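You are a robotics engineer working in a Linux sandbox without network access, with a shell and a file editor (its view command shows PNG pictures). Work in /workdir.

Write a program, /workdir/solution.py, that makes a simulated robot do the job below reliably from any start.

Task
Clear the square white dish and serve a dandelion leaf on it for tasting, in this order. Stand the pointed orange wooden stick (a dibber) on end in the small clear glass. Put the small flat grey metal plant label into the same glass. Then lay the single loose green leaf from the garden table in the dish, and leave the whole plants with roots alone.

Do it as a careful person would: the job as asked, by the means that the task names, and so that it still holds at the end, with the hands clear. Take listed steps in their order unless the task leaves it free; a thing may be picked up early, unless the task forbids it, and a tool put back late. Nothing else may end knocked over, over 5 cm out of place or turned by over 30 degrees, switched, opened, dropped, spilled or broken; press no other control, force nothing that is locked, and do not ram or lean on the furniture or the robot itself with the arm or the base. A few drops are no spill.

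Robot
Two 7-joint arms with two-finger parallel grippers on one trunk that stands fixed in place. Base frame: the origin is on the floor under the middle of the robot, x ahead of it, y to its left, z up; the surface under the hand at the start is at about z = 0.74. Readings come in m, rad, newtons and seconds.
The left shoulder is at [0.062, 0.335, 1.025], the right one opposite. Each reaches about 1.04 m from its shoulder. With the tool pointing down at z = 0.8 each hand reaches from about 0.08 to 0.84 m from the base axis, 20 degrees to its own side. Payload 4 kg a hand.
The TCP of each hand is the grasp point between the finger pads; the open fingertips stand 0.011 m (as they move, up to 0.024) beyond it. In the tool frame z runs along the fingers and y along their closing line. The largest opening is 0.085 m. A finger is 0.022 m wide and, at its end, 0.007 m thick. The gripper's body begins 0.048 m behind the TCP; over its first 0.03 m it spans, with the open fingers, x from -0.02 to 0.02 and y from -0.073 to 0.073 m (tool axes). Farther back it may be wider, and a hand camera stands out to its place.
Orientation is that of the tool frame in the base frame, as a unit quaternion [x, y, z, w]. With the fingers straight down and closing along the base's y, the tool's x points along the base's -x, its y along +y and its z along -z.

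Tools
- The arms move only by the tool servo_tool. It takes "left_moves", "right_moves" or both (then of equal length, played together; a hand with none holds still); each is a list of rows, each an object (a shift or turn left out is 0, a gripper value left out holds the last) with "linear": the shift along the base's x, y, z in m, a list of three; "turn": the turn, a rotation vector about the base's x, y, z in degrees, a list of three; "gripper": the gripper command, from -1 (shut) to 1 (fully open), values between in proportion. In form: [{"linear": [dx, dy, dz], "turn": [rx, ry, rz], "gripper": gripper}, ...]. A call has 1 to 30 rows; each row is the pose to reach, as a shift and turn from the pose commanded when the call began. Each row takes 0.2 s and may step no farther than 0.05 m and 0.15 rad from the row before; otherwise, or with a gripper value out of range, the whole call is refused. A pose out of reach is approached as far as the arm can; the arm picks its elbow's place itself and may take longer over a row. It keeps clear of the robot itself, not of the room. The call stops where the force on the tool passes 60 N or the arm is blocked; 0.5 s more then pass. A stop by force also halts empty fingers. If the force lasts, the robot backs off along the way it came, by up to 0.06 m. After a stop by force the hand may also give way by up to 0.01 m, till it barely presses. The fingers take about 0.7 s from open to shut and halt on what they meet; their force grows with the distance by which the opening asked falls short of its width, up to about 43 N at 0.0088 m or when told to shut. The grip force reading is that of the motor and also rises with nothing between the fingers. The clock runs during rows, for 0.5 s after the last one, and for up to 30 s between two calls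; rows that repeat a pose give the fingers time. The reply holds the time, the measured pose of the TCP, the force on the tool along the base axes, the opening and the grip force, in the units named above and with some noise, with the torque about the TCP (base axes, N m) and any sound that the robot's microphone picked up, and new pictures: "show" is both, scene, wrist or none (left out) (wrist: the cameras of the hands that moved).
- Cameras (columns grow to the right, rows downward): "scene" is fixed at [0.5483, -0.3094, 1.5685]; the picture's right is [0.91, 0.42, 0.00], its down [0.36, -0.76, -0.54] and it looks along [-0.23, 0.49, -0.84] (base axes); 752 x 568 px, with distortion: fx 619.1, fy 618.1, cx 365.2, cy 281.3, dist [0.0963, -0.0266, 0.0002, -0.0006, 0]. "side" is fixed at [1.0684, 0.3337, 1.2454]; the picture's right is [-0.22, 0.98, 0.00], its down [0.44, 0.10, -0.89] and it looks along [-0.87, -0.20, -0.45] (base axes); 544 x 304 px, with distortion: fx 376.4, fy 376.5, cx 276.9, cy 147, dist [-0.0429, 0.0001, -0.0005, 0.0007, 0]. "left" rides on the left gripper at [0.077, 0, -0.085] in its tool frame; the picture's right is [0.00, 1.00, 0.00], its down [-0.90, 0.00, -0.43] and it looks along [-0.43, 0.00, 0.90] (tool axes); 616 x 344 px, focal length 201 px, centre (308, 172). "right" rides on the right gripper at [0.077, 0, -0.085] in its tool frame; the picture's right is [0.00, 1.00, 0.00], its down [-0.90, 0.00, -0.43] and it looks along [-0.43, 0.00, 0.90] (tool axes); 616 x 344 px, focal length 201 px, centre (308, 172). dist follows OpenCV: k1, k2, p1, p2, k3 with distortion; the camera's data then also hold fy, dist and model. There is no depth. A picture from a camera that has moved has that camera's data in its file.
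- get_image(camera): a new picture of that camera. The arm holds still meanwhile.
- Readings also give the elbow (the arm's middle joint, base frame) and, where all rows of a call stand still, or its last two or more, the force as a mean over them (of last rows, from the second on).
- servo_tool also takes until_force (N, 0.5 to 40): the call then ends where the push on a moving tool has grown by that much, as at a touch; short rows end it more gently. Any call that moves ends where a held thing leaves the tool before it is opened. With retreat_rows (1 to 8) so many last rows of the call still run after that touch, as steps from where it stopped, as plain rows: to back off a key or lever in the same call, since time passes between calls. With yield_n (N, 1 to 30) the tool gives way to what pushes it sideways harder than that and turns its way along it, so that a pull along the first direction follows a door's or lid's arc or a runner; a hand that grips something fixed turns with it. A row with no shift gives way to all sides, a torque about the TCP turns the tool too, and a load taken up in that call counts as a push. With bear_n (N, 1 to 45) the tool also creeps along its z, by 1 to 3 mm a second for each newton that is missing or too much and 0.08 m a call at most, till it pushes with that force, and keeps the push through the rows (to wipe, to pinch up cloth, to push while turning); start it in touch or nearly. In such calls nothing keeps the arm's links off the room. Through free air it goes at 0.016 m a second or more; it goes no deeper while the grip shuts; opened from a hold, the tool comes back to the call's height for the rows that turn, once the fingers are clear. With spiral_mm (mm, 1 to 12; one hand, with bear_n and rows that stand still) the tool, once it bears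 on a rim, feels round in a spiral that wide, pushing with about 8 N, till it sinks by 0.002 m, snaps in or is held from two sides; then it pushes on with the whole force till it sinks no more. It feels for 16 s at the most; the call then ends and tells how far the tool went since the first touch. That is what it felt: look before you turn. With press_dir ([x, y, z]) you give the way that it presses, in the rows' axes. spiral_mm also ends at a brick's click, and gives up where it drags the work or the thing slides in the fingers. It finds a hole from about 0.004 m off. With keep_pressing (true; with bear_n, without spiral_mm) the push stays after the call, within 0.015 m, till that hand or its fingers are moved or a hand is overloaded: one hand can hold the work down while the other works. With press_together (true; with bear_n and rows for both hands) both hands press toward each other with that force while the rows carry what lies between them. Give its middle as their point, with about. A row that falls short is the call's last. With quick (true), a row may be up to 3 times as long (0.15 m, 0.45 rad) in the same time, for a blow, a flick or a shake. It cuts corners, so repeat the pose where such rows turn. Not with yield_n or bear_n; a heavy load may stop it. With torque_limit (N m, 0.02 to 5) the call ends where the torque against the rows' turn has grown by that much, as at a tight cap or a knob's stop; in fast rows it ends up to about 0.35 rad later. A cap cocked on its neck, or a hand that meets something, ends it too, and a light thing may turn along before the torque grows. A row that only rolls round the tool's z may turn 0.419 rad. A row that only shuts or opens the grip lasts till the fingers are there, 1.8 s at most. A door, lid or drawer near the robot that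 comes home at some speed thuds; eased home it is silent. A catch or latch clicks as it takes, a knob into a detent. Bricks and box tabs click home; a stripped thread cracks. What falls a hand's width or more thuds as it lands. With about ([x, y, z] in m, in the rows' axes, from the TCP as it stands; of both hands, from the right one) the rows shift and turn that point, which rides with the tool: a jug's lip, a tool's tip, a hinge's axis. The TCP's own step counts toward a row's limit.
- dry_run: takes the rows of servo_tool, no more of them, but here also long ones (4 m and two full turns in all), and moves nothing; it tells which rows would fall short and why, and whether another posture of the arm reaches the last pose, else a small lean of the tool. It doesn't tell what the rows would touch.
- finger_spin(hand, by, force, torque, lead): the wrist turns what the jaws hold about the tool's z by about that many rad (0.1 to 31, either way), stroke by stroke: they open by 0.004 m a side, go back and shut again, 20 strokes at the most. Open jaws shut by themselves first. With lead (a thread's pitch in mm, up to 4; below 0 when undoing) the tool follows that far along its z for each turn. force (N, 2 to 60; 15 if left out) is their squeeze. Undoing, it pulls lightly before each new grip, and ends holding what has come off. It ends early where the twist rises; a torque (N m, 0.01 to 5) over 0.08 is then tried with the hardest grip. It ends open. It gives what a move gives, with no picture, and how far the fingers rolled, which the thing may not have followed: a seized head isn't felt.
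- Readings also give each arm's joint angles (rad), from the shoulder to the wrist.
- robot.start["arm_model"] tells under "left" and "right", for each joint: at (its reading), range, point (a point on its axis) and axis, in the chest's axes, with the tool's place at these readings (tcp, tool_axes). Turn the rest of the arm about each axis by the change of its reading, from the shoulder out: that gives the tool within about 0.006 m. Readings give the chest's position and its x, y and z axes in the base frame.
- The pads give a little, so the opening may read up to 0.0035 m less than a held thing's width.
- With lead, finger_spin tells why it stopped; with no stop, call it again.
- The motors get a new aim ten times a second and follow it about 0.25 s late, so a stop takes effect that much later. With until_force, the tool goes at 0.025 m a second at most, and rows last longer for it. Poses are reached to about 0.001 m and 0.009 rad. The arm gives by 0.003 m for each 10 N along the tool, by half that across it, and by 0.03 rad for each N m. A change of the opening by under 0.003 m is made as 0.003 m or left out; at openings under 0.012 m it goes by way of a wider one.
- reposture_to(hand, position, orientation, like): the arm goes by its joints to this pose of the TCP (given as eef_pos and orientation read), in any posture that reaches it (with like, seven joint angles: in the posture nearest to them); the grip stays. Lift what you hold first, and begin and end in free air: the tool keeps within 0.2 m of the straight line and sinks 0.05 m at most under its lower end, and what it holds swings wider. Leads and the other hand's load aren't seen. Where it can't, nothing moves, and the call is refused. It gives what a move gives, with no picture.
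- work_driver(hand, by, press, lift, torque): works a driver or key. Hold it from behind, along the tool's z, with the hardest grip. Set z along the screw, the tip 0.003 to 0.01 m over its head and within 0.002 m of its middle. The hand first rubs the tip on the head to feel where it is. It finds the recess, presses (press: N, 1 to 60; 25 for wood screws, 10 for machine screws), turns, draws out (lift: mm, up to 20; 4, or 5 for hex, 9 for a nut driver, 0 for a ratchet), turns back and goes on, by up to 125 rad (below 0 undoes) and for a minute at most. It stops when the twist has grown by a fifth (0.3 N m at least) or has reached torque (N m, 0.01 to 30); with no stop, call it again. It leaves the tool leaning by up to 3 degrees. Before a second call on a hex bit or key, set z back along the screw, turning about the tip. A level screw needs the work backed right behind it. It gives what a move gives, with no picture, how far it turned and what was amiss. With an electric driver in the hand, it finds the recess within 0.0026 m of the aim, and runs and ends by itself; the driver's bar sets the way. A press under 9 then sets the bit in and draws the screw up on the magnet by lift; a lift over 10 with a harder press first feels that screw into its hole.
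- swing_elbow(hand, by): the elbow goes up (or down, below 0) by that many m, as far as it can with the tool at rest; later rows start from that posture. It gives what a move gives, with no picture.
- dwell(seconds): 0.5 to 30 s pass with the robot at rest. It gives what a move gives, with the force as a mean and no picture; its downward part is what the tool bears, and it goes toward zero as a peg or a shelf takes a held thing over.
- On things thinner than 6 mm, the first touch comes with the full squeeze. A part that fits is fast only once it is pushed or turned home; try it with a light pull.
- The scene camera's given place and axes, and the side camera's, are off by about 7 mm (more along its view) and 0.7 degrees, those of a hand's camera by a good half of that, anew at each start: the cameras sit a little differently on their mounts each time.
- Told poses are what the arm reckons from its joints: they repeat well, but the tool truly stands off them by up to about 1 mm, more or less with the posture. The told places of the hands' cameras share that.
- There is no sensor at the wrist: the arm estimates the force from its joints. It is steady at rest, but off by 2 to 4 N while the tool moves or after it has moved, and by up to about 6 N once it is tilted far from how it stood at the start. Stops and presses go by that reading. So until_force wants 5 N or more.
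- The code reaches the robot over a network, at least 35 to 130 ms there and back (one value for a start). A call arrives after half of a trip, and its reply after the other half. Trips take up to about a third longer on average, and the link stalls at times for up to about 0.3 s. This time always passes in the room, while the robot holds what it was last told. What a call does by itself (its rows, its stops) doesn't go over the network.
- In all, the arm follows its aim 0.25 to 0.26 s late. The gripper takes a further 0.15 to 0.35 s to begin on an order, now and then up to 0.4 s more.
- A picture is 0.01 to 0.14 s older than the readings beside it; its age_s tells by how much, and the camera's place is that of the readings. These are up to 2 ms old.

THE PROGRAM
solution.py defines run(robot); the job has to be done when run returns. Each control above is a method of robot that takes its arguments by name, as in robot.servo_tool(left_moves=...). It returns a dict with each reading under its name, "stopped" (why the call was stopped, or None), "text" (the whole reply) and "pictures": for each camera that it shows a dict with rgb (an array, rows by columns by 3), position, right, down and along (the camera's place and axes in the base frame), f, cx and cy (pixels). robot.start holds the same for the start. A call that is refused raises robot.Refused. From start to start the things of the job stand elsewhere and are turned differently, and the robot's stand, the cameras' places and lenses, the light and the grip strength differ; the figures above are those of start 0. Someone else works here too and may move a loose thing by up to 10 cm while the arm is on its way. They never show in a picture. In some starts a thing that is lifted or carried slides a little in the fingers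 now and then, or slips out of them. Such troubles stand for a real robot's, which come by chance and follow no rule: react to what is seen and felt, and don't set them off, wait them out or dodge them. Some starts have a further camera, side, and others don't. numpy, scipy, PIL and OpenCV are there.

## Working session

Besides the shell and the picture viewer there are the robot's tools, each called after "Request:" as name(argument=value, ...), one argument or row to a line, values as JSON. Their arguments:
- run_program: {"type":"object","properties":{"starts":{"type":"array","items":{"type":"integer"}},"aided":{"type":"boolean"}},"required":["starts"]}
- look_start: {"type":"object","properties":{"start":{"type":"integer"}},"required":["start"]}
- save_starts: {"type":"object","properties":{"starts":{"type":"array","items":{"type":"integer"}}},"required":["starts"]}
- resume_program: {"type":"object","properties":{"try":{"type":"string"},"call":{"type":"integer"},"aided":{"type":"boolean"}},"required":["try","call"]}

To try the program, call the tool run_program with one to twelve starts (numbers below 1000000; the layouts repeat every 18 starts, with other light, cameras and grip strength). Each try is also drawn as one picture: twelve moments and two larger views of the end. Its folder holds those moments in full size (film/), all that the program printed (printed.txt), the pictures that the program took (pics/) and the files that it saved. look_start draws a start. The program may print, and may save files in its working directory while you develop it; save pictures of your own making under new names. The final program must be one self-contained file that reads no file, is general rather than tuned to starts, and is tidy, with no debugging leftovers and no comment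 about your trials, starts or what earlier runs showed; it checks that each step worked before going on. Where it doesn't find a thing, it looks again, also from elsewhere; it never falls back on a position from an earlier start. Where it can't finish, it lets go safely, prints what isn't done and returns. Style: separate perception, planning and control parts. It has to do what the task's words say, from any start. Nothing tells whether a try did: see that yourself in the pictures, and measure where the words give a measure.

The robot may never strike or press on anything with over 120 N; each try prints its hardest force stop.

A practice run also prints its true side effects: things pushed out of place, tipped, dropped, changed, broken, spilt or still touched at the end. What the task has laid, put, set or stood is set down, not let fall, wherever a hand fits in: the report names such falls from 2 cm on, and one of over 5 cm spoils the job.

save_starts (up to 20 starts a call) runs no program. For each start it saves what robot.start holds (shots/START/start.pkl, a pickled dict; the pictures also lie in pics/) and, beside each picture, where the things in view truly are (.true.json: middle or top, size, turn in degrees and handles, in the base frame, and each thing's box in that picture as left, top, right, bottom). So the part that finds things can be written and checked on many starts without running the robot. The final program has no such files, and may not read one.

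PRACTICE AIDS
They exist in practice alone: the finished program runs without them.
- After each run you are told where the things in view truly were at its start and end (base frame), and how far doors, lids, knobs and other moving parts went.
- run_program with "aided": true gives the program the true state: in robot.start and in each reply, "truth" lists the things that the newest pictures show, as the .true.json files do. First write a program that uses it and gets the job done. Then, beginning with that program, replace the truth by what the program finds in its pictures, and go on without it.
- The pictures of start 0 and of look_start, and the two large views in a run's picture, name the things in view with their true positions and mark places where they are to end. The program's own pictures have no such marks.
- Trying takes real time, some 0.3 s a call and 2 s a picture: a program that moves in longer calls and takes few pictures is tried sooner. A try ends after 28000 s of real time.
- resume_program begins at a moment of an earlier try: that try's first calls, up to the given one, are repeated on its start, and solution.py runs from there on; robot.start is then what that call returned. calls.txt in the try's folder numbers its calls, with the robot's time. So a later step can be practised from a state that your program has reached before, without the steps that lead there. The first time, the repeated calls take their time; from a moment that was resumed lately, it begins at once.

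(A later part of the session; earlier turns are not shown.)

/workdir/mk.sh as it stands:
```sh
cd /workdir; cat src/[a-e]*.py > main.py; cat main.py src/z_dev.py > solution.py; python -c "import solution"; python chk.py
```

```bash
cd /workdir; sh mk.sh; cp main.py solution.py; wc -l solution.py; grep -n -i -E "pickle|truth|open\(|np\.save|imwrite|\.save\(" solution.py; ls
```

```text
unused: [] []
long: []
1764 solution.py
cal.pkl
cases
chk.py
dish.pkl
dl.py
e1.py
ed.py
ex1.py
ex2.py
exp1.py
exp10.py
exp11.py
exp2.py
exp3.py
exp4.py
exp5.py
exp6.py
exp7.py
exp8.py
exp9.py
expc.py
explib.py
gl.pkl
gl.py
glass.pkl
grid.py
gs.py
hv.py
lab.pkl
lg.py
lib0.py
lm.py
m.png
m2.png
main.py
mk.sh
mkcases.py
mont.py
o.sh
pics
pr.sh
ref_main.py
rp.py
runs
shots
solution.py
src
src_bak1
src_bak2
src_bak3
src_bak4
src_bak5
src_bak6
start0
summ.py
t1.py
t10.py
t11.py
t12.py
t13.py
t14.py
t15.py
t16.py
t17.py
t18.py
t19.py
t2.py
t20.py
t21.py
t22.py
t23.py
t24.py
t25.py
t26.py
t27.py
t28.py
t29.py
t3.py
t30.py
t31.py
t32.py
t33.py
t34.py
t35.py
t36.py
t37.py
t4.py
t5.py
t6.py
t7.py
t8.py
t9.pkl
t9.py
tc.py
v
v.png
v241.png
v241b.png
v241c.png
xf1.py
xl1.py
xl2.py
xm1.py
xp1.py
xp2.py
xp3.py
xp4.py
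xq1.py
xq2.py
xq3.py
xq4.py
xq5.py
xq6.py
xq7.py
xq8.py
xq9.py
xr1.py
xs.py
xs1.py
xs2.py
xs3.py
xu0.py
xu1.py
zoom.py
```

```bash
cd /workdir; sed -n 1,520p solution.py
```

```text
"""Clear the dish (dibber, then label, into the glass) and serve the loose leaf on it.

The left hand does the job and its camera does the looking.  Parts: geometry, perception,
planning, control, and the job itself.  Lengths are in metres, angles in degrees.
"""
import contextlib
import copy
import functools
import itertools
import math
from dataclasses import dataclass

import cv2
import numpy as np
from scipy import ndimage, optimize
from scipy.spatial.transform import Rotation

# ======================================================================================
# Geometry
# ======================================================================================

UP = np.array([0.0, 0.0, 1.0])


def unit(v):
    v = np.asarray(v, float)
    return v / np.maximum(np.linalg.norm(v, axis=-1, keepdims=True), 1e-12)


def direction(yaw, elevation=0.0):
    a, e = math.radians(yaw), math.radians(elevation)
    return np.array([math.cos(a) * math.cos(e), math.sin(a) * math.cos(e), math.sin(e)])


def yaw_of(v):
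    return math.degrees(math.atan2(v[1], v[0]))


def elevation_of(v):
    return math.degrees(math.atan2(v[2], math.hypot(v[0], v[1])))


def wrap(angle, period=360.0):
    return (angle + period / 2) % period - period / 2


def turn(axis, angle):
    return Rotation.from_rotvec(unit(axis) * math.radians(angle)).as_matrix()


def turn_onto(a, b):
    """The smallest rotation that takes direction a to direction b."""
    return Rotation.align_vectors([b], [a])[0].as_matrix()


def at_height(p, z):
    return np.array([p[0], p[1], z], float)


def flat_distance(a, b):
    return math.hypot(a[0] - b[0], a[1] - b[1])


def tool(heading, tilt=0.0):
    """Tool axes with the camera looking toward `heading`; `tilt` points the fingers that way."""
    return turn(UP, heading) @ turn([0, 1, 0], 180.0 - tilt)


@dataclass
class Pose:
    pos: np.ndarray
    rot: np.ndarray

    def to_base(self, points):
        return np.asarray(points) @ self.rot.T + self.pos

    def to_tool(self, points):
        return (np.asarray(points) - self.pos) @ self.rot

    def shifted(self, shift):
        return Pose(self.pos + shift, self.rot)

    def backed(self, distance):
        return self.shifted(-distance * self.rot[:, 2])

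    def near(self, other, distance, angle):
        swing = Rotation.from_matrix(self.rot @ other.rot.T).magnitude()
        return np.linalg.norm(self.pos - other.pos) < distance and swing < math.radians(angle)

    def heading(self, near=180.0):
        """The tool's twist about the vertical, counted in the turn that lies nearest to `near`."""
        q = Rotation.from_matrix(self.rot @ tool(0).T).as_quat()
        return near + wrap(2 * math.degrees(math.atan2(q[2], q[3])) - near)


def placing(rot, tool_point, target):
    """The pose with axes `rot` that puts a point given in the tool frame at `target`."""
    return Pose(np.asarray(target, float) - rot @ np.asarray(tool_point, float), rot)


def interpolate(poses, heading, step, turn_step):
    """Poses along a path, at most a step apart, without the first.

    `heading` is that of the first pose as the wrist is wound; larger turns go by way of the
    heading 180, which is the middle of the wrist's range.
    """
    out = []
    for a, b in zip(poses, poses[1:]):
        goal = b.heading(near=heading)
        if abs(goal - heading) > 10 and abs(goal - 180) > 180:
            goal = b.heading()
        leans = [Rotation.from_matrix(tool(h).T @ p.rot).as_rotvec() for h, p in ((heading, a), (goal, b))]
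        sweep = abs(goal - heading) + math.degrees(np.linalg.norm(leans[1] - leans[0]))
        count = max(1, math.ceil(np.linalg.norm(b.pos - a.pos) / step), math.ceil(sweep / turn_step))
        for t in np.arange(1, count + 1) / count:
            lean = Rotation.from_rotvec(leans[0] + t * (leans[1] - leans[0])).as_matrix()
            out.append(Pose(a.pos + t * (b.pos - a.pos), tool(heading + t * (goal - heading)) @ lean))
        heading = goal
    return out


# ---- The things, with their sizes; heights count from the table ----

TABLE, TABLE_RADIUS = 0.74, 0.70
DISH_HALF, DISH_CORNER, DISH_RIM, DISH_FLOOR = 0.0625, 0.018, 0.016, 0.0057
GLASS_RADIUS, GLASS_RIM, GLASS_FLOOR = 0.027, 0.058, 0.009
DIBBER_LENGTH = 0.127
DIBBER_PROFILE = 0.001 * np.array([[0, 2, 4, 8, 14, 22, 30, 40, 50, 55, 60, 80, 100, 118, 124, 127],
                                   [0, 4.7, 6.2, 7.8, 8.8, 9.2, 9, 7.7, 6.3, 7.7, 7.2, 6.8, 5.6, 4.3, 2.8, 0]])
DIBBER_BALANCE = -0.010   # its centre of gravity lies toward the handle
LABEL_LENGTH, LABEL_WIDTH = 0.058, 0.010
LEAF_LENGTH = 0.137
LEAF_GRIP = 0.044    # how far from its middle, toward the stem's end, the leaf is held


def dibber_radius(offset):
    """The dibber's radius at a distance from its middle toward its tip."""
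    return np.interp(offset + DIBBER_LENGTH / 2, *DIBBER_PROFILE)


@dataclass
class Rod:
    """A long thing: its middle and its direction (for dibber and leaf, toward the tip)."""
    centre: np.ndarray
    axis: np.ndarray

    def at(self, offset):
        return self.centre + np.multiply.outer(offset, self.axis)

    def into(self, pose):
        return Rod(pose.to_tool(self.centre), self.axis @ pose.rot)

    def out_of(self, pose):
        return Rod(pose.to_base(self.centre), pose.rot @ self.axis)

    def reversed(self):
        return Rod(self.centre, -self.axis)


def centred(held):
    """A thing in the tool frame once the pads have closed on it."""
    return Rod(held.centre * [1, 0, 1], unit(held.axis * [1, 0, 1]))


def carried(pose, before, after):
    """The pose that goes along with a thing as it shifts, turns about the vertical and tips."""
    swing = turn(UP, yaw_of(after.axis) - yaw_of(before.axis))
    swing = turn_onto(swing @ before.axis, after.axis) @ swing
    return Pose(after.centre + swing @ (pose.pos - before.centre), swing @ pose.rot)


@dataclass
class Dish:
    centre: np.ndarray   # on the table
    yaw: float

    def outside(self, points):
        """How far points lie beyond the rim, seen from above; negative inside."""
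        local = np.abs((np.asarray(points) - self.centre) @ turn(UP, self.yaw))[..., :2]
        local -= DISH_HALF - DISH_CORNER
        return np.linalg.norm(np.maximum(local, 0), axis=-1) + np.minimum(local.max(-1), 0) - DISH_CORNER

    def surface(self, points):
        """The height of the dish, or else of the table, under the points."""
        return self.centre[2] + np.interp(self.outside(points), [-0.0095, -0.004, -0.001, 0.0],
                                          [DISH_FLOOR, DISH_RIM, DISH_RIM, 0.0])


@dataclass
class Column:
    """An upright round thing."""
    centre: np.ndarray   # on the table
    radius: float
    height: float

    def covers(self, points, margin=0.0):
        return np.linalg.norm(points[..., :2] - self.centre[:2], axis=-1) < self.radius + margin

    def distance(self, points, hollow=False):
        local = points - self.centre
        out = np.hypot(local[..., 0], local[..., 1]) - self.radius
        out, above = (np.abs(out) - 0.001 if hollow else out), local[..., 2] - self.height
        return np.hypot(np.maximum(out, 0), np.maximum(above, 0)) + np.minimum(np.maximum(out, above), 0)


# ---- The hand's shape, in the tool frame ----

FULL_OPENING = 0.085
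FINGER_TIP = 0.024
LENS = np.array([0.077, 0.0, -0.085])


def low_edge(tilt):
    """The middle of the fingers' lowest edge when the tool is tilted."""
    return np.array([math.copysign(0.011, tilt), 0.0, FINGER_TIP])


def finger_tip(width):
    """How far the fingertips stand beyond the TCP; they draw back as they open."""
    return FINGER_TIP - 0.013 * (max(width - 0.03, 0.0) / (FULL_OPENING - 0.03)) ** 2


def gripper_boxes(width):
    """Boxes (x, y and z ranges) that enclose the fingers and their links."""
    half, tip = width / 2, finger_tip(width)
    boxes = [((-0.011, 0.011), (half, half + 0.008), (tip - 0.004, tip)),
             ((-0.011, 0.011), (half, half + 0.013), (tip - 0.037, tip - 0.004)),
             ((-0.020, 0.020), (half, half + 0.026), (-0.075, tip - 0.040)),
             ((-0.022, 0.022), (0.0, 0.045), (-0.095, -0.054))]
    outer = np.linspace(half + 0.030, max(0.067, half + 0.031), 6)
    back = np.linspace(tip - 0.037, -0.075, 7)
    boxes += [((-0.016, 0.016), (half, y), (low, high)) for y, high, low in zip(outer, back, back[1:])]
    return boxes + [(x, (-y[1], -y[0]), z) for x, y, z in boxes]


WRIST_BOXES = [((-0.057, -0.030), (-0.018, 0.018), (-0.120, -0.080)),
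               ((0.065, 0.103), (-0.015, 0.015), (-0.118, -0.078)),
               ((0.038, 0.088), (-0.046, 0.046), (-0.165, -0.135)),
               ((-0.042, 0.042), (-0.042, 0.042), (-0.360, -0.095))]


# ======================================================================================
# Perception
# ======================================================================================

WOOD = np.array([135.0, 118.0, 106.0])   # pictures are balanced so that the table has this colour
WHITE = 215.0                            # the dish's brightness in such a picture


@dataclass
class Calibration:
    """What the pictures tell about the hand camera's mount and its colours."""
    shift: np.ndarray
    twist: np.ndarray
    gains: np.ndarray


def restored(rgb, burnt):
    """Colours whose burnt-out channels are made up from the others: white, leaf green or the tints of wood."""
    def raised(value, guess, share):
        return value + share * np.maximum(guess - value, 0)

    (red, green, blue), burnt = np.moveaxis(rgb, -1, 0), np.moveaxis(burnt, -1, 0)
    blue = raised(blue, np.maximum(np.minimum(red, green), WHITE * burnt.min(0)), burnt[2])
    woody = np.interp(blue, [150, 170], [1.12, 1.0])   # what is no brighter than wood has at least its tint
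    leafy = red * np.clip(red / (blue + 1), 1.0, 1.5) ** 0.6 * (1 - burnt[0])
    green = raised(green, np.maximum(blue * woody, leafy), burnt[1])
    red = raised(red, green * np.clip(green / (blue + 1), woody, 1.45), burnt[0])
    return np.dstack([red, green, blue]).astype(np.float32)


class View:
    """One picture of the hand camera together with the place it was taken from."""

    def __init__(self, picture, pose, width, calibration):
        self.picture, self.pose, self.width = picture, pose, width
        self.raw = np.asarray(picture["rgb"], np.float32)
        self.focal = np.array([picture["f"], picture.get("fy", picture["f"])], float)
        self.centre = np.array([picture["cx"], picture["cy"]], float) - 0.5
        if picture.get("dist") is not None:
            matrix = np.vstack([np.c_[np.diag(self.focal), self.centre], UP])
            self.raw = cv2.undistort(self.raw, matrix, np.array(picture["dist"], float))
        self.calibrate(calibration)
        self.open = self.unhidden()

    def calibrate(self, calibration):
        p, rot = self.picture, self.pose.rot
        self.position = np.array(p["position"]) + rot @ calibration.shift
        self.axes = Rotation.from_rotvec(rot @ calibration.twist).apply([p["right"], p["down"], p["along"]])
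        balanced = self.raw * calibration.gains.astype(np.float32)
        self.darkness = -np.log(grey(balanced) + 20)
        self.rgb = restored(balanced, np.clip((self.raw - 250) / 3, 0, 1))

    def project(self, points):
        local = (np.asarray(points) - self.position) @ self.axes.T
        return local[..., :2] / np.maximum(local[..., 2:], 1e-3) * self.focal + self.centre

    def unhidden(self):
        """1 where the picture shows the room, 0 where it shows the gripper."""
        mask = np.ones(self.raw.shape[:2], np.uint8)
        for box in gripper_boxes(self.width):
            corners = self.project(self.pose.to_base(list(itertools.product(*box))))
            cv2.fillConvexPoly(mask, cv2.convexHull(corners.round().astype(np.int32)), 0)
        return cv2.erode(mask, np.ones((5, 5), np.uint8)).astype(np.float32)

    def sample(self, image, points):
        """The image's values at a 2-D array of points, and which of the points are in sight."""
        pixels = self.project(points).astype(np.float32)
        values = cv2.remap(image, pixels, None, cv2.INTER_LINEAR, borderMode=cv2.BORDER_REPLICATE)
        return values, cv2.remap(self.open, pixels, None, cv2.INTER_LINEAR) > 0.99


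class Grid:
    """A level lattice of points; pictures are mapped onto it to be seen from straight above."""

    def __init__(self, centre, half, cell):
        self.cell = cell
        x, y = (c + cell * np.arange(-round(h / cell), round(h / cell) + 1)
                for c, h in zip(centre, np.broadcast_to(half, 2)))
        self.xy = np.stack(np.meshgrid(x, y, indexing="ij"), -1)

    def at(self, z):
        return np.dstack([self.xy, np.full(self.xy.shape[:2], z)])

    def blur(self, image, sigma):
        return cv2.GaussianBlur(image.astype(np.float32), (0, 0), sigma / self.cell)

    def mean(self, views, feature, heights):
        """The mean of feature(rgb) over the views and heights, and how many views saw each cell."""
        total, count = 0.0, 0.0
        for view in views:
            image = feature(view.rgb).astype(np.float32)
            for z in heights:
                values, seen = view.sample(image, self.at(z))
                total, count = total + values * seen, count + seen
        return (total / np.maximum(count, 1)).astype(np.float32), count / len(heights)


WORK_AREA = Grid((0.55, 0.12), (0.37, 0.56), 0.002)
NEAR_AREA = Grid((0.50, 0.15), (0.30, 0.45), 0.0015)


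def grey(rgb):
    return rgb.mean(-1)


def calibrate(views, calibration):
    """Balance the colours, and correct the camera's mount until all views show one table top."""
    grid = Grid((0.55, 0.12), (0.25, 0.40), 0.002)
    points, colours = grid.at(TABLE), []
    for view in views:
        values, seen = view.sample(view.raw, points)
        colours.append(values[seen])
    gains = WOOD / np.median(np.concatenate(colours), 0)
    spread = np.array([0.005, 0.005, 0.01, 0.008, 0.008, 0.008])
    origin = np.r_[calibration.shift, calibration.twist]
    state = origin.copy()
    for blur in (0.008, 0.008, 0.006, 0.004, 0.004, 0.003, 0.003, 0.002, 0.002, 0.002, 0.002):
        calibration = Calibration(state[:3], state[3:], gains)
        images, slopes, weights = [], [], []
        for view in views:
            view.calibrate(calibration)
            image, seen = view.sample(view.darkness, points)
            images.append(grid.blur(image, blur) - grid.blur(image, 3 * blur))
            rays = points - view.position
            gx, gy = np.gradient(images[-1], grid.cell)
            normal = np.dstack([gx, gy, -(gx * rays[..., 0] + gy * rays[..., 1]) / rays[..., 2]])
            slopes.append(np.dstack([normal @ view.pose.rot, np.cross(rays, normal) @ view.pose.rot]))
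            weights.append((grid.blur(seen, 2 * blur) > 0.95) * unit(rays)[..., 2] ** 4)
        information, pull = np.diag(spread ** -2.0), (origin - state) / spread ** 2
        for i, j in itertools.combinations(range(len(views)), 2):
            error = images[i] - images[j]
            noise = grid.blur(error ** 2, 0.012) + 1e-5
            mismatch = noise / (grid.blur(images[i] ** 2 + images[j] ** 2, 0.012) + 1e-5)
            weight = np.minimum(weights[i], weights[j]) * np.exp(-4 * mismatch) / noise * 0.01
            used = weight > 1e-3
            slope = (slopes[i] - slopes[j])[used]
            information += (slope.T * weight[used]) @ slope
            pull += slope.T @ (weight * error)[used]
        state = state + np.linalg.solve(information, pull)
    calibration = Calibration(state[:3], state[3:], gains)
    for view in views:
        view.calibrate(calibration)
    return calibration


# ---- Colours ----

def tints(rgb):
    red, green, blue = np.moveaxis(np.log(rgb + 4), -1, 0)
    return red - green, green - blue, grey(rgb)


def colour_class(redness, yellowness, brightness):
    def mask(rgb):
        bounds = (redness, yellowness, brightness)
        return np.all([(v > low) & (v < high) for v, (low, high) in zip(tints(rgb), bounds)], 0)
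    return mask


is_orange = colour_class((0.26, 0.60), (0.36, 1.1), (60, 255))
is_white = colour_class((-0.06, 0.09), (-0.12, 0.07), (165, 999))
is_wood = colour_class((0.095, 0.26), (0.02, 0.24), (45, 240))
is_leaf = colour_class((-0.70, -0.08), (0.28, 2.0), (55, 255))
is_twine = colour_class((-0.30, -0.02), (0.02, 0.30), (15, 110))
is_bowl = colour_class((0.18, 0.50), (0.28, 1.1), (50, 220))
is_pole = colour_class((0.33, 0.80), (0.10, 0.38), (25, 120))


def orangeness(rgb):
    return np.clip((rgb[..., 0] - rgb[..., 2] - 25) / 85, 0, 1) * (tints(rgb)[0] > 0.12)


def whiteness(rgb):
    return np.clip((rgb.min(-1) - 100) / 110, 0, 1)


def label_likeness(rgb):
    redness, yellowness, brightness = tints(cv2.GaussianBlur(rgb, (0, 0), 0.7))
    too_dark, too_bright = np.log(105 / (brightness + 4)), np.log((brightness + 4) / 145)
    misses = [np.abs(redness - 0.03) / 0.045, yellowness / 0.04, too_dark / 0.3, too_bright / 0.14]
    return np.exp(-0.5 * (np.maximum(misses, 0) ** 2).sum(0))


def greyness(rgb):
    redness, yellowness, brightness = tints(cv2.GaussianBlur(rgb, (0, 0), 0.6))
    return np.clip([(0.13 - np.abs(redness)) / 0.06, (0.09 - yellowness) / 0.06], 0, 1).prod(0) * (brightness < 150)


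def likeness_to(colour):
    def likeness(rgb):
        (redness, yellowness, brightness), own = tints(cv2.GaussianBlur(rgb, (0, 0), 0.6)), tints(colour)
        misses = [redness - own[0], yellowness - own[1], np.log((brightness + 4) / (own[2] + 4)) / 3]
        return np.exp(-0.5 * np.square(misses).sum(0) / 0.04 ** 2)
    return likeness


# ---- Searching and fitting ----

def match_shape(grid, image, outside, reach, yaws=(0.0,), border=0.012):
    """For each cell, how well the image shows a shape there (inside less border), and at what yaw.

    outside(along, across) is the distance from the shape's outline, negative within.
    """
    offsets = Grid((0, 0), reach + border, grid.cell).at(0.0)
    scores = []
    for yaw in yaws:
        distance = outside(offsets @ direction(yaw), offsets @ direction(yaw + 90))
        inner, outer = distance < 0, (distance > grid.cell) & (distance < border)
        kernel = (inner / inner.sum() - outer / outer.sum()).astype(np.float32)
        scores.append(cv2.filter2D(image, -1, kernel, borderType=cv2.BORDER_CONSTANT))
    return np.max(scores, 0), np.asarray(yaws)[np.argmax(scores, 0)]


def bar(length, width):
    return lambda along, across: np.maximum(np.abs(along) - length / 2, np.abs(across) - width / 2)


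def peak(score):
    return np.unravel_index(np.argmax(score), score.shape)


def outline_contrast(views, images, outline, parameters, gap):
    """By how much the images are brighter just inside an outline than just outside, where it is in sight.

    outline(parameters, view) gives points and their outward normals.
    """
    total, count, size = 0.0, 0, 0
    for view, image in zip(views, images):
        points, normals = outline(parameters, view)
        values, seen = view.sample(image, np.stack([points - gap * normals, points + gap * normals]))
        steps = (values[0] - values[1])[seen.all(0)]
        total, count, size = total + steps.sum(), count + len(steps), len(points)
    return total / max(count, 0.3 * size)


def fit_outline(views, feature, outline, starts, scale, gaps):
    """The parameters whose outline shows the most contrast in feature(rgb), and that contrast."""
    contrast = functools.partial(outline_contrast, views, [feature(v.rgb).astype(np.float32) for v in views], outline)
    best = max((np.array(start, float) for start in starts), key=lambda p: contrast(p, gaps[0]))
    for gap in gaps:
        simplex = best + np.vstack([np.zeros(len(best)), np.diag(scale)]) * gap / gaps[0]
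        best = optimize.minimize(lambda p: -contrast(p, gap) - contrast(p, 0.5 * gap), best, method="Nelder-Mead",
                                 options={"initial_simplex": simplex, "maxfev": 70 * len(best),
                                          "xatol": 1e-4, "fatol": 1e-4}).x
    return best, contrast(best, gaps[-1])


def steepest(views, point, count):
    """The views that see the point from nearest and most nearly straight above."""
    def rank(view):
        ray = view.position - point
        seen = view.sample(view.open, Grid(point[:2], 0.04, 0.02).at(point[2]))[1].mean()
        return seen ** 2 * unit(ray)[2] ** 4 / np.linalg.norm(ray)
    return sorted(views, key=rank, reverse=True)[:count]


# ---- The table ----

def find_table(views):
    """The round table top, from the part of its edge that faces the robot; in bright pictures it is white there."""
    normals = np.array([direction(yaw) for yaw in range(130, 231, 2)])
    starts = itertools.product(np.arange(0.8, 1.11, 0.03), np.arange(-0.2, 0.21, 0.05))
    best, _ = fit_outline(views, lambda rgb: is_wood(rgb) | is_white(rgb),
                          lambda p, _: (at_height(p, TABLE) + TABLE_RADIUS * normals, normals),
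                          starts, [0.02, 0.02], gaps=(0.04, 0.01))
    return Column(at_height(best, TABLE), TABLE_RADIUS, 0.0)


# ---- The dish ----

def dish_outline(parameters, _, sides=(0, 1, 2, 3)):
    x, y, yaw = parameters
    straight = DISH_HALF - DISH_CORNER
    points, normals = [], []
    for side in sides:
        normal, along = direction(yaw + 90 * side), direction(yaw + 90 * side + 90)
        points.append(DISH_HALF * normal + np.outer(np.linspace(-straight, straight, 15), along))
        normals.append(np.tile(normal, (15, 1)))
    return np.vstack(points) + [x, y, TABLE + DISH_RIM], np.vstack(normals)
```

```bash
cd /workdir; sed -n 521,1050p solution.py
```

```text
def fit_dish(views, start):
    """The dish near the start (x, y, yaw), and how clearly the fainter pair of its sides shows."""
    views = steepest(views, at_height(start, TABLE), 2)
    starts = Grid(start[:2], 0.025, 0.005).at(start[2]).reshape(-1, 3)
    best, _ = fit_outline(views, whiteness, dish_outline, starts, [0.004, 0.004, 4], gaps=(0.005, 0.002))
    images = [whiteness(view.rgb) for view in views]
    contrast = min(outline_contrast(views, images, functools.partial(dish_outline, sides=pair), best, 0.002)
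                   for pair in ((0, 2), (1, 3)))
    return Dish(at_height(best, TABLE), best[2]), contrast


def find_dish(views, grid, known=None):
    """The white square.  Only near its known place may it be partly hidden: larger white things lie about too."""
    image, seen = grid.mean(views, is_white, [TABLE + DISH_RIM])
    groups, _ = ndimage.label((image > 0.5) | (seen < 0.5))
    possible, starts = np.bincount(groups.ravel())[groups] * grid.cell ** 2 < 0.022, []
    if known:
        possible |= known.outside(grid.at(0.0)) < 0.11
        starts.append([*known.centre[:2], known.yaw])
    shape = Dish(np.zeros(3), 0.0)
    score, yaws = match_shape(grid, image * possible, lambda a, b: shape.outside(np.dstack([a, b, 0 * a])), 0.085,
                              np.arange(0, 90, 7.5), border=0.02)
    cell = peak(score)
    if score[cell] > 0.35:
        starts.append([*grid.xy[cell], yaws[cell]])
    dish, contrast = max((fit_dish(views, start) for start in starts), key=lambda fit: fit[1], default=(None, 0))
    return dish if contrast > 0.3 else None


# ---- The glass ----

def ring_scores(views, grid):
    """How much each cell looks like the middle of the glass's rim, a thin dark circle."""
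    def shifted(image, offset):
        matrix = np.float32([[1, 0, -offset[1] / grid.cell], [0, 1, -offset[0] / grid.cell]])
        return cv2.warpAffine(image, matrix, image.shape[::-1])

    def beside(image, offset):
        return np.array([shifted(image, offset), shifted(image, -offset)])

    single, total, count = len(views) == 1, 0.0, 0.0
    for view in views:
        points = grid.at(TABLE + GLASS_RIM)
        image, seen = view.sample(view.darkness, points)
        image = grid.blur(image, 0.0007)
        steepness = 1 if single else unit(points - view.position)[..., 2] ** 6
        weight = (ndimage.binary_erosion(seen, iterations=3) * steepness).astype(np.float32)
        for yaw in np.arange(0, 180, 11.25):
            radial = direction(yaw)
            crossing = np.maximum(image - beside(image, 0.003 * direction(yaw + 90)).mean(0), 0)
            ridge = image - beside(image, 0.003 * radial).max(0) - crossing
            ridge = np.clip(beside(ridge, 0.0006 * radial).max(0) / 0.04, 0, 1) * weight
            total += beside(ridge, GLASS_RADIUS * radial).sum(0)
            count += beside(weight, GLASS_RADIUS * radial).sum(0)
    return total / (32.0 if single else count + 6.0)


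def glass_candidates(views, grid, others, count, known=None):
    """The likeliest places of the glass with their scores; at its known place a fainter rim will do."""
    score = ring_scores(views, grid)
    if known:
        score += 0.14 * known.covers(grid.xy, 0.008 - GLASS_RADIUS)
    for column in others:
        score[column.covers(grid.xy, 0.015)] = 0
    found = []
    for _ in range(count):
        cell = peak(score)
        found.append((at_height(grid.xy[cell], TABLE), float(score[cell])))
        score[np.linalg.norm(grid.xy - grid.xy[cell], axis=-1) < 0.04] = 0
    return found


# ---- Things to keep clear of ----

def find_column(views, grid, free, mask, radius, wall, height, levels, threshold):
    """A round thing in the free cells whose outer `wall` is in the mask at the given levels."""
    image, seen = grid.mean(views, mask, [TABLE + z for z in levels])
    image = image[tuple(ndimage.distance_transform_edt(seen < 0.5, return_distances=False, return_indices=True))]
    score = free * match_shape(grid, image, lambda a, b: np.abs(np.hypot(a, b) - radius + wall / 2) - wall / 2,
                               radius, border=0.02)[0]
    cell = peak(score)
    return Column(at_height(grid.xy[cell], TABLE), radius, height) if score[cell] > threshold else None


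def find_pole(views, grid, free):
    """The parasol's pole stands where its red-brown strip begins, seen from each camera outward."""
    votes, points = 0.0, grid.at(TABLE)
    for view in views:
        mask = is_pole(view.rgb) * view.open
        away = unit((points - view.position) * [1, 1, 0])
        shaft = np.minimum(view.sample(mask, points)[0], view.sample(mask, points + 0.03 * away)[0])
        before, seen = view.sample(mask, points - 0.035 * away)
        votes = votes + free * grid.blur(shaft * (1 - before) * seen, 0.008)
    return Column(points[peak(votes)], 0.024, 1.5) if votes.max() > 0.15 else None


def find_obstacles(views, top, dish):
    grid = Grid((0.60, 0.12), (0.42, 0.62), 0.003)
    free = top.covers(grid.xy) & (dish is None or dish.outside(grid.at(0.0)) > 0.02)
    spool = find_column(views, grid, free, is_twine, 0.036, 0.036, 0.079, (0.04, 0.06, 0.077), 0.2)
    bowl = find_column(views, grid, free, is_bowl, 0.140, 0.140, 0.112, (0.11,), 0.3)
    ashtray = find_column(views, grid, free, whiteness, 0.040, 0.006, 0.027, (0.026,), 0.2)
    return [column for column in (spool, bowl, ashtray, find_pole(views, grid, free)) if column]


def behind(view, points, column):
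    """Which of the points on the table the view shows through or behind the column."""
    rays = (view.position - points) / (view.position - points)[..., 2:]
    heights = np.linspace(0, min(column.height, 0.12), 5)
    return np.min([column.distance(points + height * rays) for height in heights], 0) < 0.002


# ---- The dibber ----

def dibber_outline(rod, view):
    stations = np.r_[0.002, 0.005, np.arange(0.01, 0.122, 0.004)] - DIBBER_LENGTH / 2
    middles = rod.at(stations)
    across = unit(np.cross(rod.axis, middles - view.position))
    radii = dibber_radius(stations)[:, None]
    points, normals = [middles + radii * across, middles - radii * across], [across, -across]
    for sign, radius in ((-1, 0.008), (1, 0.0035)):
        ball = rod.at(sign * (DIBBER_LENGTH / 2 - radius))
        side = unit(np.cross(rod.axis, ball - view.position))
        out = sign * unit(np.cross(ball - view.position, side))
        fan = np.radians(np.linspace(-35, 35, 6))[:, None]
        normals.append(np.cos(fan) * out + np.sin(fan) * side)
        points.append(ball + radius * normals[-1])
    return np.vstack(points), np.vstack(normals)


def fit_dibber(views, place, starts, scale):
    """Fit the dibber, which place(*parameters) puts somewhere; returns it and the contrast."""
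    best, contrast = fit_outline(views, orangeness, lambda p, view: dibber_outline(place(*p), view), starts,
                                 scale, gaps=(0.004, 0.002, 0.0015))
    return place(*best), contrast


def resting(x, y, yaw, dish, length, thickness, balance=0.0):
    """A long thing as it lies at that place: on the table, in the dish or across its rim."""
    stations, slopes = np.linspace(-0.48, 0.48, 65) * length, np.linspace(-0.6, 0.6, 241)
    ground = dish.surface(np.array([x, y, 0.0]) + np.outer(stations, direction(yaw))) + thickness(stations)
    heights = (ground - np.outer(slopes, stations)).max(1)
    lowest = np.argmin(heights + balance * slopes + 1e-4 * np.abs(slopes))
    return Rod(np.array([x, y, heights[lowest]]), unit(direction(yaw) + slopes[lowest] * UP))


def resting_dibber(x, y, yaw, dish):
    return resting(x, y, yaw, dish, DIBBER_LENGTH, dibber_radius, DIBBER_BALANCE)


def find_lying_dibber(views, grid, dish):
    place = functools.partial(resting_dibber, dish=dish)
    z = TABLE + 0.015
    image = grid.mean(views, is_orange, [z])[0]
    score, yaws = match_shape(grid, image, bar(DIBBER_LENGTH - 0.01, 0.014), 0.066, np.arange(0, 180, 7.5))
    score -= 3 * np.maximum(grid.blur(image, 0.03) - 0.22, 0)   # an orange thing far larger than the dibber
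    cell = peak(score)
    if score[cell] < 0.3:
        return None
    near = steepest(views, at_height(grid.xy[cell], z), 2)
    starts = [[*(grid.xy[cell] + shift * direction(yaws[cell])[:2]), yaws[cell] + flip]
              for flip in (0, 180) for shift in (-0.012, 0.0, 0.012)]   # across the rim it may tip either way
    rod, contrast = max((fit_dibber(near, place, [start], [0.004, 0.004, 4]) for start in starts),
                        key=lambda fit: fit[1])
    return rod if contrast > 0.3 else None


def leaning_starts(foot_radius, rim_radius, rise):
    """Feet and slopes of the ways in which a long thing can lean in the glass."""
    feet = [np.zeros(2)] + [foot_radius * direction(yaw)[:2] for yaw in range(0, 360, 45)]
    return [[*foot, *((rim_radius * direction(yaw)[:2] - foot) / rise)] for foot in feet for yaw in range(0, 360, 15)]


def find_standing_dibber(views, glass):
    def place(x, y, lean_x, lean_y):
        axis = unit([lean_x, lean_y, 1.0])
        return Rod(glass.centre + [x, y, GLASS_FLOOR + 0.008] + (DIBBER_LENGTH / 2 - 0.008) * axis, axis)

    rod, contrast = fit_dibber(views, place, leaning_starts(0.011, 0.019, 0.041), [0.004, 0.004, 0.08, 0.08])
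    return rod if contrast > 0.25 and flat_distance(rod.at(-0.055), glass.centre) < GLASS_RADIUS else None


# ---- The label ----

def label_outline(rod, across):
    sides = rod.at(np.linspace(-0.025, 0.025, 14))
    width = np.outer(np.linspace(-0.002, 0.002, 4), across)
    points = [sides + across * LABEL_WIDTH / 2, sides - across * LABEL_WIDTH / 2,
              rod.at(LABEL_LENGTH / 2) + width, rod.at(-LABEL_LENGTH / 2) + width]
    normals = np.repeat([across, -across, rod.axis, -rod.axis], [14, 14, 4, 4], 0)
    return np.vstack(points), normals


def resting_label(x, y, yaw, dish):
    return resting(x, y, yaw, dish, LABEL_LENGTH, lambda stations: 0.001)


def find_lying_label(view, grid, top, dish, others):
    """A grey strip; its outline is then fitted by its own shade, which tells it from its shadow."""
    def outline(p, _):
        return label_outline(resting_label(*p, dish), direction(p[2] + 90))

    z = TABLE + 0.008
    free = top.covers(grid.xy, -0.005) & ~np.any([behind(view, grid.at(TABLE), column) for column in others], 0)
    image = grid.mean([view], label_likeness, [z])[0] * free
    score, yaws = match_shape(grid, image, bar(LABEL_LENGTH - 0.004, LABEL_WIDTH - 0.002), 0.03,
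                              np.arange(0, 180, 7.5), border=0.007)
    cell = peak(score)
    if score[cell] < 0.15:
        return None
    rough = Rod(at_height(grid.xy[cell], z), direction(yaws[cell]))
    shade = likeness_to(np.median(view.sample(view.rgb, rough.at(np.linspace(-0.02, 0.02, 21))[None])[0][0], 0))
    best, contrast = max((fit_outline([view], lambda rgb: shade(rgb) * np.sqrt(label_likeness(rgb)), outline,
                                      [[*rough.at(shift)[:2], yaws[cell]]], [0.003, 0.003, 5], gaps=(0.003, 0.0018))
                          for shift in (-0.008, 0.0, 0.008)), key=lambda fit: fit[1])
    return resting_label(*best, dish) if contrast > 0.48 and flat_distance(best, rough.centre) < 0.02 else None


def find_upright_label(views, earlier, top, dish, others):
    """On its long edge the label looks like a gap between planks, but one that the earlier views do not show."""
    points = NEAR_AREA.at(0.0)
    heights = dish.surface(points) + LABEL_WIDTH / 2
    (now, _), (before, seen) = (NEAR_AREA.mean(some, greyness, [heights]) for some in (views, earlier))
    free = top.covers(points, -0.012) & (seen > 0.5) & ~np.any([column.covers(points, 0.003) for column in others], 0)
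    image = np.maximum(now - ndimage.maximum_filter(before, 3), 0) * free
    score, yaws = match_shape(NEAR_AREA, image, bar(LABEL_LENGTH - 0.004, 0.005), 0.03, np.arange(0, 180, 7.5),
                              border=0.007)
    cell = peak(score)
    return Rod(at_height(points[cell], heights[cell]), direction(yaws[cell])) if score[cell] > 0.35 else None


def news(view, earlier, point):
    """The view with all painted out that an earlier one from about the same place shows too, near the point."""
    corners = point + 0.05 * np.array([direction(yaw) for yaw in (0, 90, 180, 270)])
    warp = cv2.getPerspectiveTransform(*(v.project(corners).astype(np.float32) for v in (earlier, view)))
    old = cv2.warpPerspective(earlier.rgb, warp, view.open.shape[::-1])
    change = np.abs(cv2.GaussianBlur(np.log((view.rgb + 20) / (old + 20)), (0, 0), 1.0)).max(-1)
    painted = copy.copy(view)
    painted.rgb = np.where(change[..., None] > 0.09, view.rgb, WOOD.astype(np.float32))
    return painted


def label_in_glass(views, earlier, glass):
    """How clearly the views agree on a label that leans in the glass and is not in the earlier views."""
    def outline(p, view):
        axis = unit([p[2], p[3], 1.0])
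        rod = Rod(glass.centre + [p[0], p[1], GLASS_FLOOR] + LABEL_LENGTH / 2 * axis, axis)
        return label_outline(rod, 0.8 * unit(np.cross(axis, rod.centre - view.position)))

    views = [news(*pair, glass.centre + 0.02 * UP) for pair in zip(views, earlier)]
    return fit_outline(views, label_likeness, outline, leaning_starts(0.014, 0.023, 0.049),
                       [0.003, 0.003, 0.06, 0.06], gaps=(0.003,))[1]


# ---- The leaf ----

def leaf_shape(points, z):
    """The leaf that the points show, straightened out along its stem; None if the shape is no leaf."""
    axis, across = np.linalg.svd(points - points.mean(0), full_matrices=False)[2]
    along = (points - points.mean(0)) @ axis
    along = -along if along.max() > -along.min() else along   # the blade is broadest toward its tip
    if not 0.07 < np.ptp(along) < 0.15 or np.ptp(points @ across) > 0.06:
        return None
    station = max(along.max() - LEAF_LENGTH / 2 - LEAF_GRIP, along.min() + 0.004)
    grip = points[np.abs(along - station) <= np.abs(along - station).min() + 0.004].mean(0)
    ahead = points[(along > station) & (along < station + 0.06)].mean(0)
    axis = unit(at_height(ahead - grip, 0.0))
    return Rod(at_height(grip, z) + LEAF_GRIP * axis, axis)


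def find_leaf(views, grid):
    """The green shape that is as large as one leaf and lies by itself; a whole plant is far larger."""
    z = TABLE + 0.002
    image, seen = grid.mean(views, is_leaf, [z])
    green = cv2.morphologyEx((image > 0.4).astype(np.uint8), cv2.MORPH_OPEN, np.ones((2, 2), np.uint8)) > 0
    groups, count = ndimage.label(ndimage.distance_transform_edt(~green) * grid.cell < 0.012)
    unknown = seen < 0.5
    unknown[[0, -1], :] = unknown[:, [0, -1]] = True
    shapes = [grid.xy[green & (groups == index)] for index in range(1, count + 1) if not unknown[groups == index].any()]
    leaves = (leaf_shape(points, z) for points in sorted(shapes, key=len, reverse=True)
              if 0.0004 < len(points) * grid.cell ** 2 < 0.0032)
    return next(filter(None, leaves), None)


def leaf_in_dish(view, dish):
    grid = Grid(dish.centre[:2], 0.11, 0.0015)
    green = grid.at(0.0)[grid.mean([view], is_leaf, [dish.centre[2] + 0.010])[0] > 0.4]
    return len(green) * grid.cell ** 2 > 0.0003 and (dish.outside(green) < 0).mean() > 0.93

# ======================================================================================
# Planning
# ======================================================================================

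HUB = np.array([0.42, 0.15, 0.0])   # the middle of the area that the hand works in
LEFT_SHOULDER, WRIST_LENGTH = np.array([0.062, 0.335, 1.025]), 0.31
DIBBER_OPENING, LABEL_OPENING, LEAF_OPENING = 0.026, 0.020, 0.030
LABEL_SPAN = 0.065      # the opening that takes in the label's length
LABEL_RELEASE = 0.015   # the opening that lets go of it inside the glass


@functools.lru_cache(maxsize=None)
def hand_points(width, fingers_only=False):
    """Points on the hand's surface in the tool frame, densest on the fingers."""
    points = []
    for box in gripper_boxes(width) + WRIST_BOXES:
        finger = box[2][1] > 0
        if finger or not fingers_only:
            pitch = 0.005 if finger else 0.015
            axes = [np.linspace(low, high, math.ceil((high - low) / pitch) + 1) for low, high in box]
            lattice = np.stack(np.meshgrid(*axes, indexing="ij"), -1)
            skin = np.ones(lattice.shape[:3], bool)
            skin[1:-1, 1:-1, 1:-1] = False
            points.append(lattice[skin])
    return np.vstack(points)


def rod_points(rod, length):
    return rod.at(np.linspace(-0.5, 0.5, 21) * length)


@dataclass
class World:
    """What is known of the table top."""
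    obstacles: list
    top: Column = None
    dish: Dish = None
    glass: Column = None
    standing: Rod = None   # the dibber, once it is in the glass
    failed_pinches: tuple = ()

    def room(self, points):
        """The least distance of the points from the things that stand on the table."""
        gaps = [column.distance(points).min() for column in self.obstacles]
        if self.glass:
            gaps.append(self.glass.distance(points, hollow=True).min())
        if self.standing:
            along = np.clip((points - self.standing.centre) @ self.standing.axis, -0.058, 0.058)
            gaps.append((np.linalg.norm(points - self.standing.at(along), axis=-1) - dibber_radius(along)).min())
        return min(gaps, default=1.0)

    def headroom(self, points):
        """The least height of the points above dish and table."""
        return (points[..., 2] - (self.dish.surface(points) if self.dish else TABLE)).min()

    def hand_room(self, poses, width):
        return min(self.room(pose.to_base(hand_points(width))) for pose in poses)


@dataclass
class Grasp:
    hover: Pose   # from here the hand goes straight in
    pose: Pose
    thing: Rod


def awkwardness(pose):
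    """A cost for headings near the ends of the wrist's range, and for an elbow that is all but folded."""
    extension = np.linalg.norm(pose.backed(WRIST_LENGTH).pos - LEFT_SHOULDER)
    return max(abs(pose.heading() - 180) - 120, 0) / 60 + max(0.275 - extension, 0) / 0.03


def ranked(options):
    """The plans of (merit, plan) pairs, best first."""
    return [plan for _, plan in sorted(options, key=lambda option: -option[0])]


def routes(world, start, heading, goal, body):
    """Clear paths for the body (points in the tool frame): up, across and down, the simplest and lowest first.

    A tool that leans toward something tall is set upright before it turns.
    """
    def clear(path, margin):
        swept = np.vstack([pose.to_base(body) for pose in interpolate(path, heading, 0.02, 10)])
        return world.room(swept) > margin and swept[:, 2].min() > TABLE + 0.035

    for upright, detour, lift in itertools.product((0, 1), (0, 1), (0.0, 0.02, 0.04, 0.06, 0.09, 0.12, 0.16)):
        z = max(start.pos[2], goal.pos[2]) + lift
        raised = Pose(at_height(start.pos, z), start.rot)
        ready = Pose(raised.pos, tool(heading)) if upright else raised
        across = [Pose(at_height(HUB, z), tool(180))] * detour + [Pose(at_height(goal.pos, z), goal.rot)]
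        if clear([ready] + across, 0.018):
            if not upright:
                yield [raised] + across + [goal]
            elif clear([raised, ready], min(world.room(raised.to_base(body)) - 0.002, 0.018)):
                yield [raised, ready] + across + [goal]


def viewpoints(world, point, heading, distance, slant, body):
    """Poses from which the camera sees the point, from about `heading` and `slant` off the vertical."""
    for further, swing in itertools.product((0, 0.04, 0.09), (0, -30, 30, -60, 60, -100, 100, 180)):
        for tilt in (slant - 15, slant + 3):
            lens = point - (distance + further) * direction(heading + swing, slant - 90)
            pose = placing(tool(heading + swing, tilt), LENS, lens)
            if awkwardness(pose) < 0.6 and world.room(pose.to_base(body)) > 0.025:
                yield pose


def dibber_holds(world, dibber, offsets=tuple(np.linspace(-0.06, 0.06, 11)), tilts=(0, -20, 20, 35)):
    """Grasps along the dibber, as deep as the ground allows; any of them is good enough to move it."""
    options = []
    fingers = np.vstack([hand_points(DIBBER_OPENING, True), hand_points(0.015, True)])
    for offset, tilt, roll in itertools.product(offsets, tilts, range(-24, 25, 8)):
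        rot = turn(dibber.axis, roll) @ tool(yaw_of(dibber.axis), tilt + elevation_of(dibber.axis))
        pose = placing(rot, [0, 0, FINGER_TIP - 0.008], dibber.at(offset))
        lacking = max(0.0005 - world.headroom(pose.to_base(fingers)), 0.0)
        pose = pose.shifted(lacking * UP)
        held = dibber.into(pose)
        bite = FINGER_TIP - held.at(-held.centre[0] / held.axis[0])[2]
        room = world.hand_room([pose, pose.backed(0.03), pose.shifted(0.04 * UP)], DIBBER_OPENING)
        if bite > 0.0033 and room > 0.002:
            cost = (0.3 * abs(offset - np.mean(offsets)) + 4e-4 * abs(tilt - tilts[0]) + 1e-4 * abs(roll)
                    + 2 * lacking + 0.008 * awkwardness(pose.backed(0.05)))
            options.append((min(room, 0.012) - cost, Grasp(pose.backed(0.05), pose, dibber)))
    return ranked(options)


def dibber_grasps(world, dibber):
    """Grasps of the shaft that keep the camera, on the handle's side, off the table when the dibber is upright."""
    def keeps_clear(grasp):
        stand = dibber_stand(world, centred(dibber.into(grasp.pose)), 180)[2]
        return stand.to_base(hand_points(0.03))[:, 2].min() > TABLE + 0.019

    holds = dibber_holds(world, dibber, (0.016, 0.022, 0.028, 0.034, 0.039), (-32, -22, -12, -5))
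    return list(filter(keeps_clear, holds))


def dibber_perches(world, grasp):
    """Ways to lay the grasped dibber across the dish's rim, where its shaft is free."""
    options = []
    for side, swing, out in itertools.product(range(4), (0, -20, 20), (0.035, 0.050)):
        yaw = world.dish.yaw + 90 * side + swing
        perch = resting_dibber(*(world.dish.centre + out * direction(yaw))[:2], yaw, world.dish)
        pose = carried(grasp.pose, grasp.thing, perch)
        lacking = max(0.001 - world.headroom(pose.to_base(hand_points(DIBBER_OPENING, True))), 0.002)
        poses = [pose.shifted(0.05 * UP), pose.shifted(lacking * UP)]
        if lacking < 0.01 and world.hand_room(poses, DIBBER_OPENING) > 0.005 and dibber_grasps(world, perch):
            options.append((-lacking - 1e-4 * abs(pose.heading() - grasp.pose.heading()), poses))
    return ranked(options)


def dibber_stand(world, held, heading):
    """Poses that stand the held dibber on its handle in the glass, at the side that it is to lean to.

    They are: over the glass's middle, inside it, on its floor, and backed off after letting go.
    Nearer to the middle its handle would slide across the floor.
    """
    rot = turn_onto(tool(heading, 50) @ held.axis, direction(heading, 81)) @ tool(heading, 50)
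    middle = placing(rot, held.at(0.008 - DIBBER_LENGTH / 2), world.glass.centre + (GLASS_FLOOR + 0.008) * UP)
    stand = middle.shifted(0.009 * direction(heading))
    return [middle.shifted(0.075 * UP), middle.shifted(0.022 * UP), stand, stand.backed(0.05)]


def dibber_stands(world, held, present):
    """The ways to do that, preferring room for the hand, a lean away from the dish and little turning."""
    options = []
    for heading in range(15, 360, 15):
        poses = dibber_stand(world, held, heading)
        stand = poses[2]
        beside = World(world.obstacles).hand_room(poses[2:], 0.03)
        headroom = world.headroom(stand.to_base(hand_points(0.03)))
        if world.hand_room(poses[2:], 0.03) > 0.001 and beside > 0.008 and headroom > 0.015:
            away = min(flat_distance(stand.to_base(held.at(DIBBER_LENGTH / 2)), world.dish.centre), 0.26)
            cost = 1e-4 * abs(heading - present) + 0.02 * awkwardness(stand)
            options.append((min(beside, 0.03) + 0.4 * away - cost, poses))
    return ranked(options)


def label_pinches(world, label):
    """Grasps from straight above that take the flat label by its two ends."""
    options = []
    for swing, aside in itertools.product((90, -90), (0.0, -0.005, 0.005)):
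        pose = placing(tool(yaw_of(label.axis) + swing), [aside, 0, finger_tip(LABEL_SPAN)], label.centre - 0.001 * UP)
        room = world.hand_room([pose, pose.shifted(0.03 * UP)], LABEL_SPAN)
        if room > 0.003 and world.headroom(pose.to_base(hand_points(LABEL_SPAN + 0.002, True))) > -0.0005:
            cost = 0.5 * abs(aside) + 0.01 * awkwardness(pose) + 1e-5 * abs(pose.heading() - 180)
            options.append((min(room, 0.012) - cost, Grasp(pose.shifted(0.05 * UP), pose, label)))
    return ranked(options)


def label_holds(world, label):
    """Grasps of a leaning label's edges wherever the fingers get below them, good enough to move it."""
    options = []
    fingers = np.vstack([hand_points(width, True) + [slack, 0, 0]
                         for width in (LABEL_OPENING, LABEL_WIDTH) for slack in (-0.002, 0.002)])
    for swing, tilt, offset in itertools.product((0, 180), (0, -15, 15, -30), np.arange(-0.03, 0.031, 0.005)):
        pose = placing(tool(yaw_of(label.axis) + swing, tilt), [0, 0, FINGER_TIP - 0.006], label.at(offset))
        pose = pose.shifted(max(0.0003 - world.headroom(pose.to_base(fingers)), 0.0) * UP)
        x, _, z = pose.to_tool(rod_points(label, LABEL_LENGTH)).T
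        bite = np.minimum(FINGER_TIP - z, 0.011 - np.abs(x)).max()
        room = world.hand_room([pose, pose.shifted(0.04 * UP)], LABEL_OPENING)
        if bite > 0.003 and room > 0.003:
            merit = min(room, 0.01) + 3 * min(bite, 0.006) - 1e-4 * abs(tilt) - 0.01 * awkwardness(pose)
            options.append((merit, Grasp(pose.shifted(0.04 * UP), pose, label)))
    return ranked(options)


def label_drags(world, label):
    """Ways to draw the label, under the shut fingers' low edge, to where it can be pinched."""
    options = []
    label = label if label.axis[2] > 0 else label.reversed()
    points = rod_points(label, LABEL_LENGTH)
    offsets = (0.0, -0.012, 0.012) if label.axis[2] < 0.05 else (-0.02,)
    for yaw, distance in itertools.product(range(0, 360, 30), (0.016, 0.032, 0.048)):
        shift = distance * direction(yaw)
        goal = resting_label(*(label.centre + shift)[:2], yaw_of(label.axis), world.dish)
        level = abs(goal.axis[2]) < 0.02 and abs(goal.centre[2] - points[0, 2]) < 0.003
        way = np.vstack([points + shift / 2, points + shift])
        if not (level and world.headroom(way) > -0.001 and world.room(way) > 0.005 and label_pinches(world, goal)):
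            continue
        space = min(world.room(points + shift), np.abs(world.dish.outside(points + shift)).min(), 0.04)
        for offset, swing, tilt in itertools.product(offsets, range(0, 360, 45), (-15, 15, -32, 32)):
            press = placing(tool(yaw_of(label.axis) + swing, tilt), low_edge(tilt), label.at(offset))
            poses = [press.shifted(0.04 * UP), press, press.shifted(shift)]
            if world.headroom(press.to_base(hand_points(0.0, True))) > 0 and world.hand_room(poses, 0.0) > 0.003:
                cost = (0.3 * distance + 0.5 * abs(offset) + 1e-4 * abs(swing % 180 - 90) + 2e-4 * abs(tilt)
                        + 0.01 * awkwardness(press))
                options.append((space - cost, poses))
    return ranked(options)


def label_nudges(world, label):
    """Strokes of the shut fingers across a label that stands on its long edge."""
    options = []
    for offset, side, swing in itertools.product((0.0, -0.012, 0.012, -0.024, 0.024), (-90, 90), range(0, 360, 90)):
        across = direction(yaw_of(label.axis) + side)
        touch = placing(tool(yaw_of(label.axis) + swing), [0, 0, FINGER_TIP], label.at(offset) + 0.0015 * UP)
        start, end = touch.shifted(-0.018 * across), touch.shifted(0.002 * across)
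        poses = [start.shifted(0.04 * UP), start, end]
```

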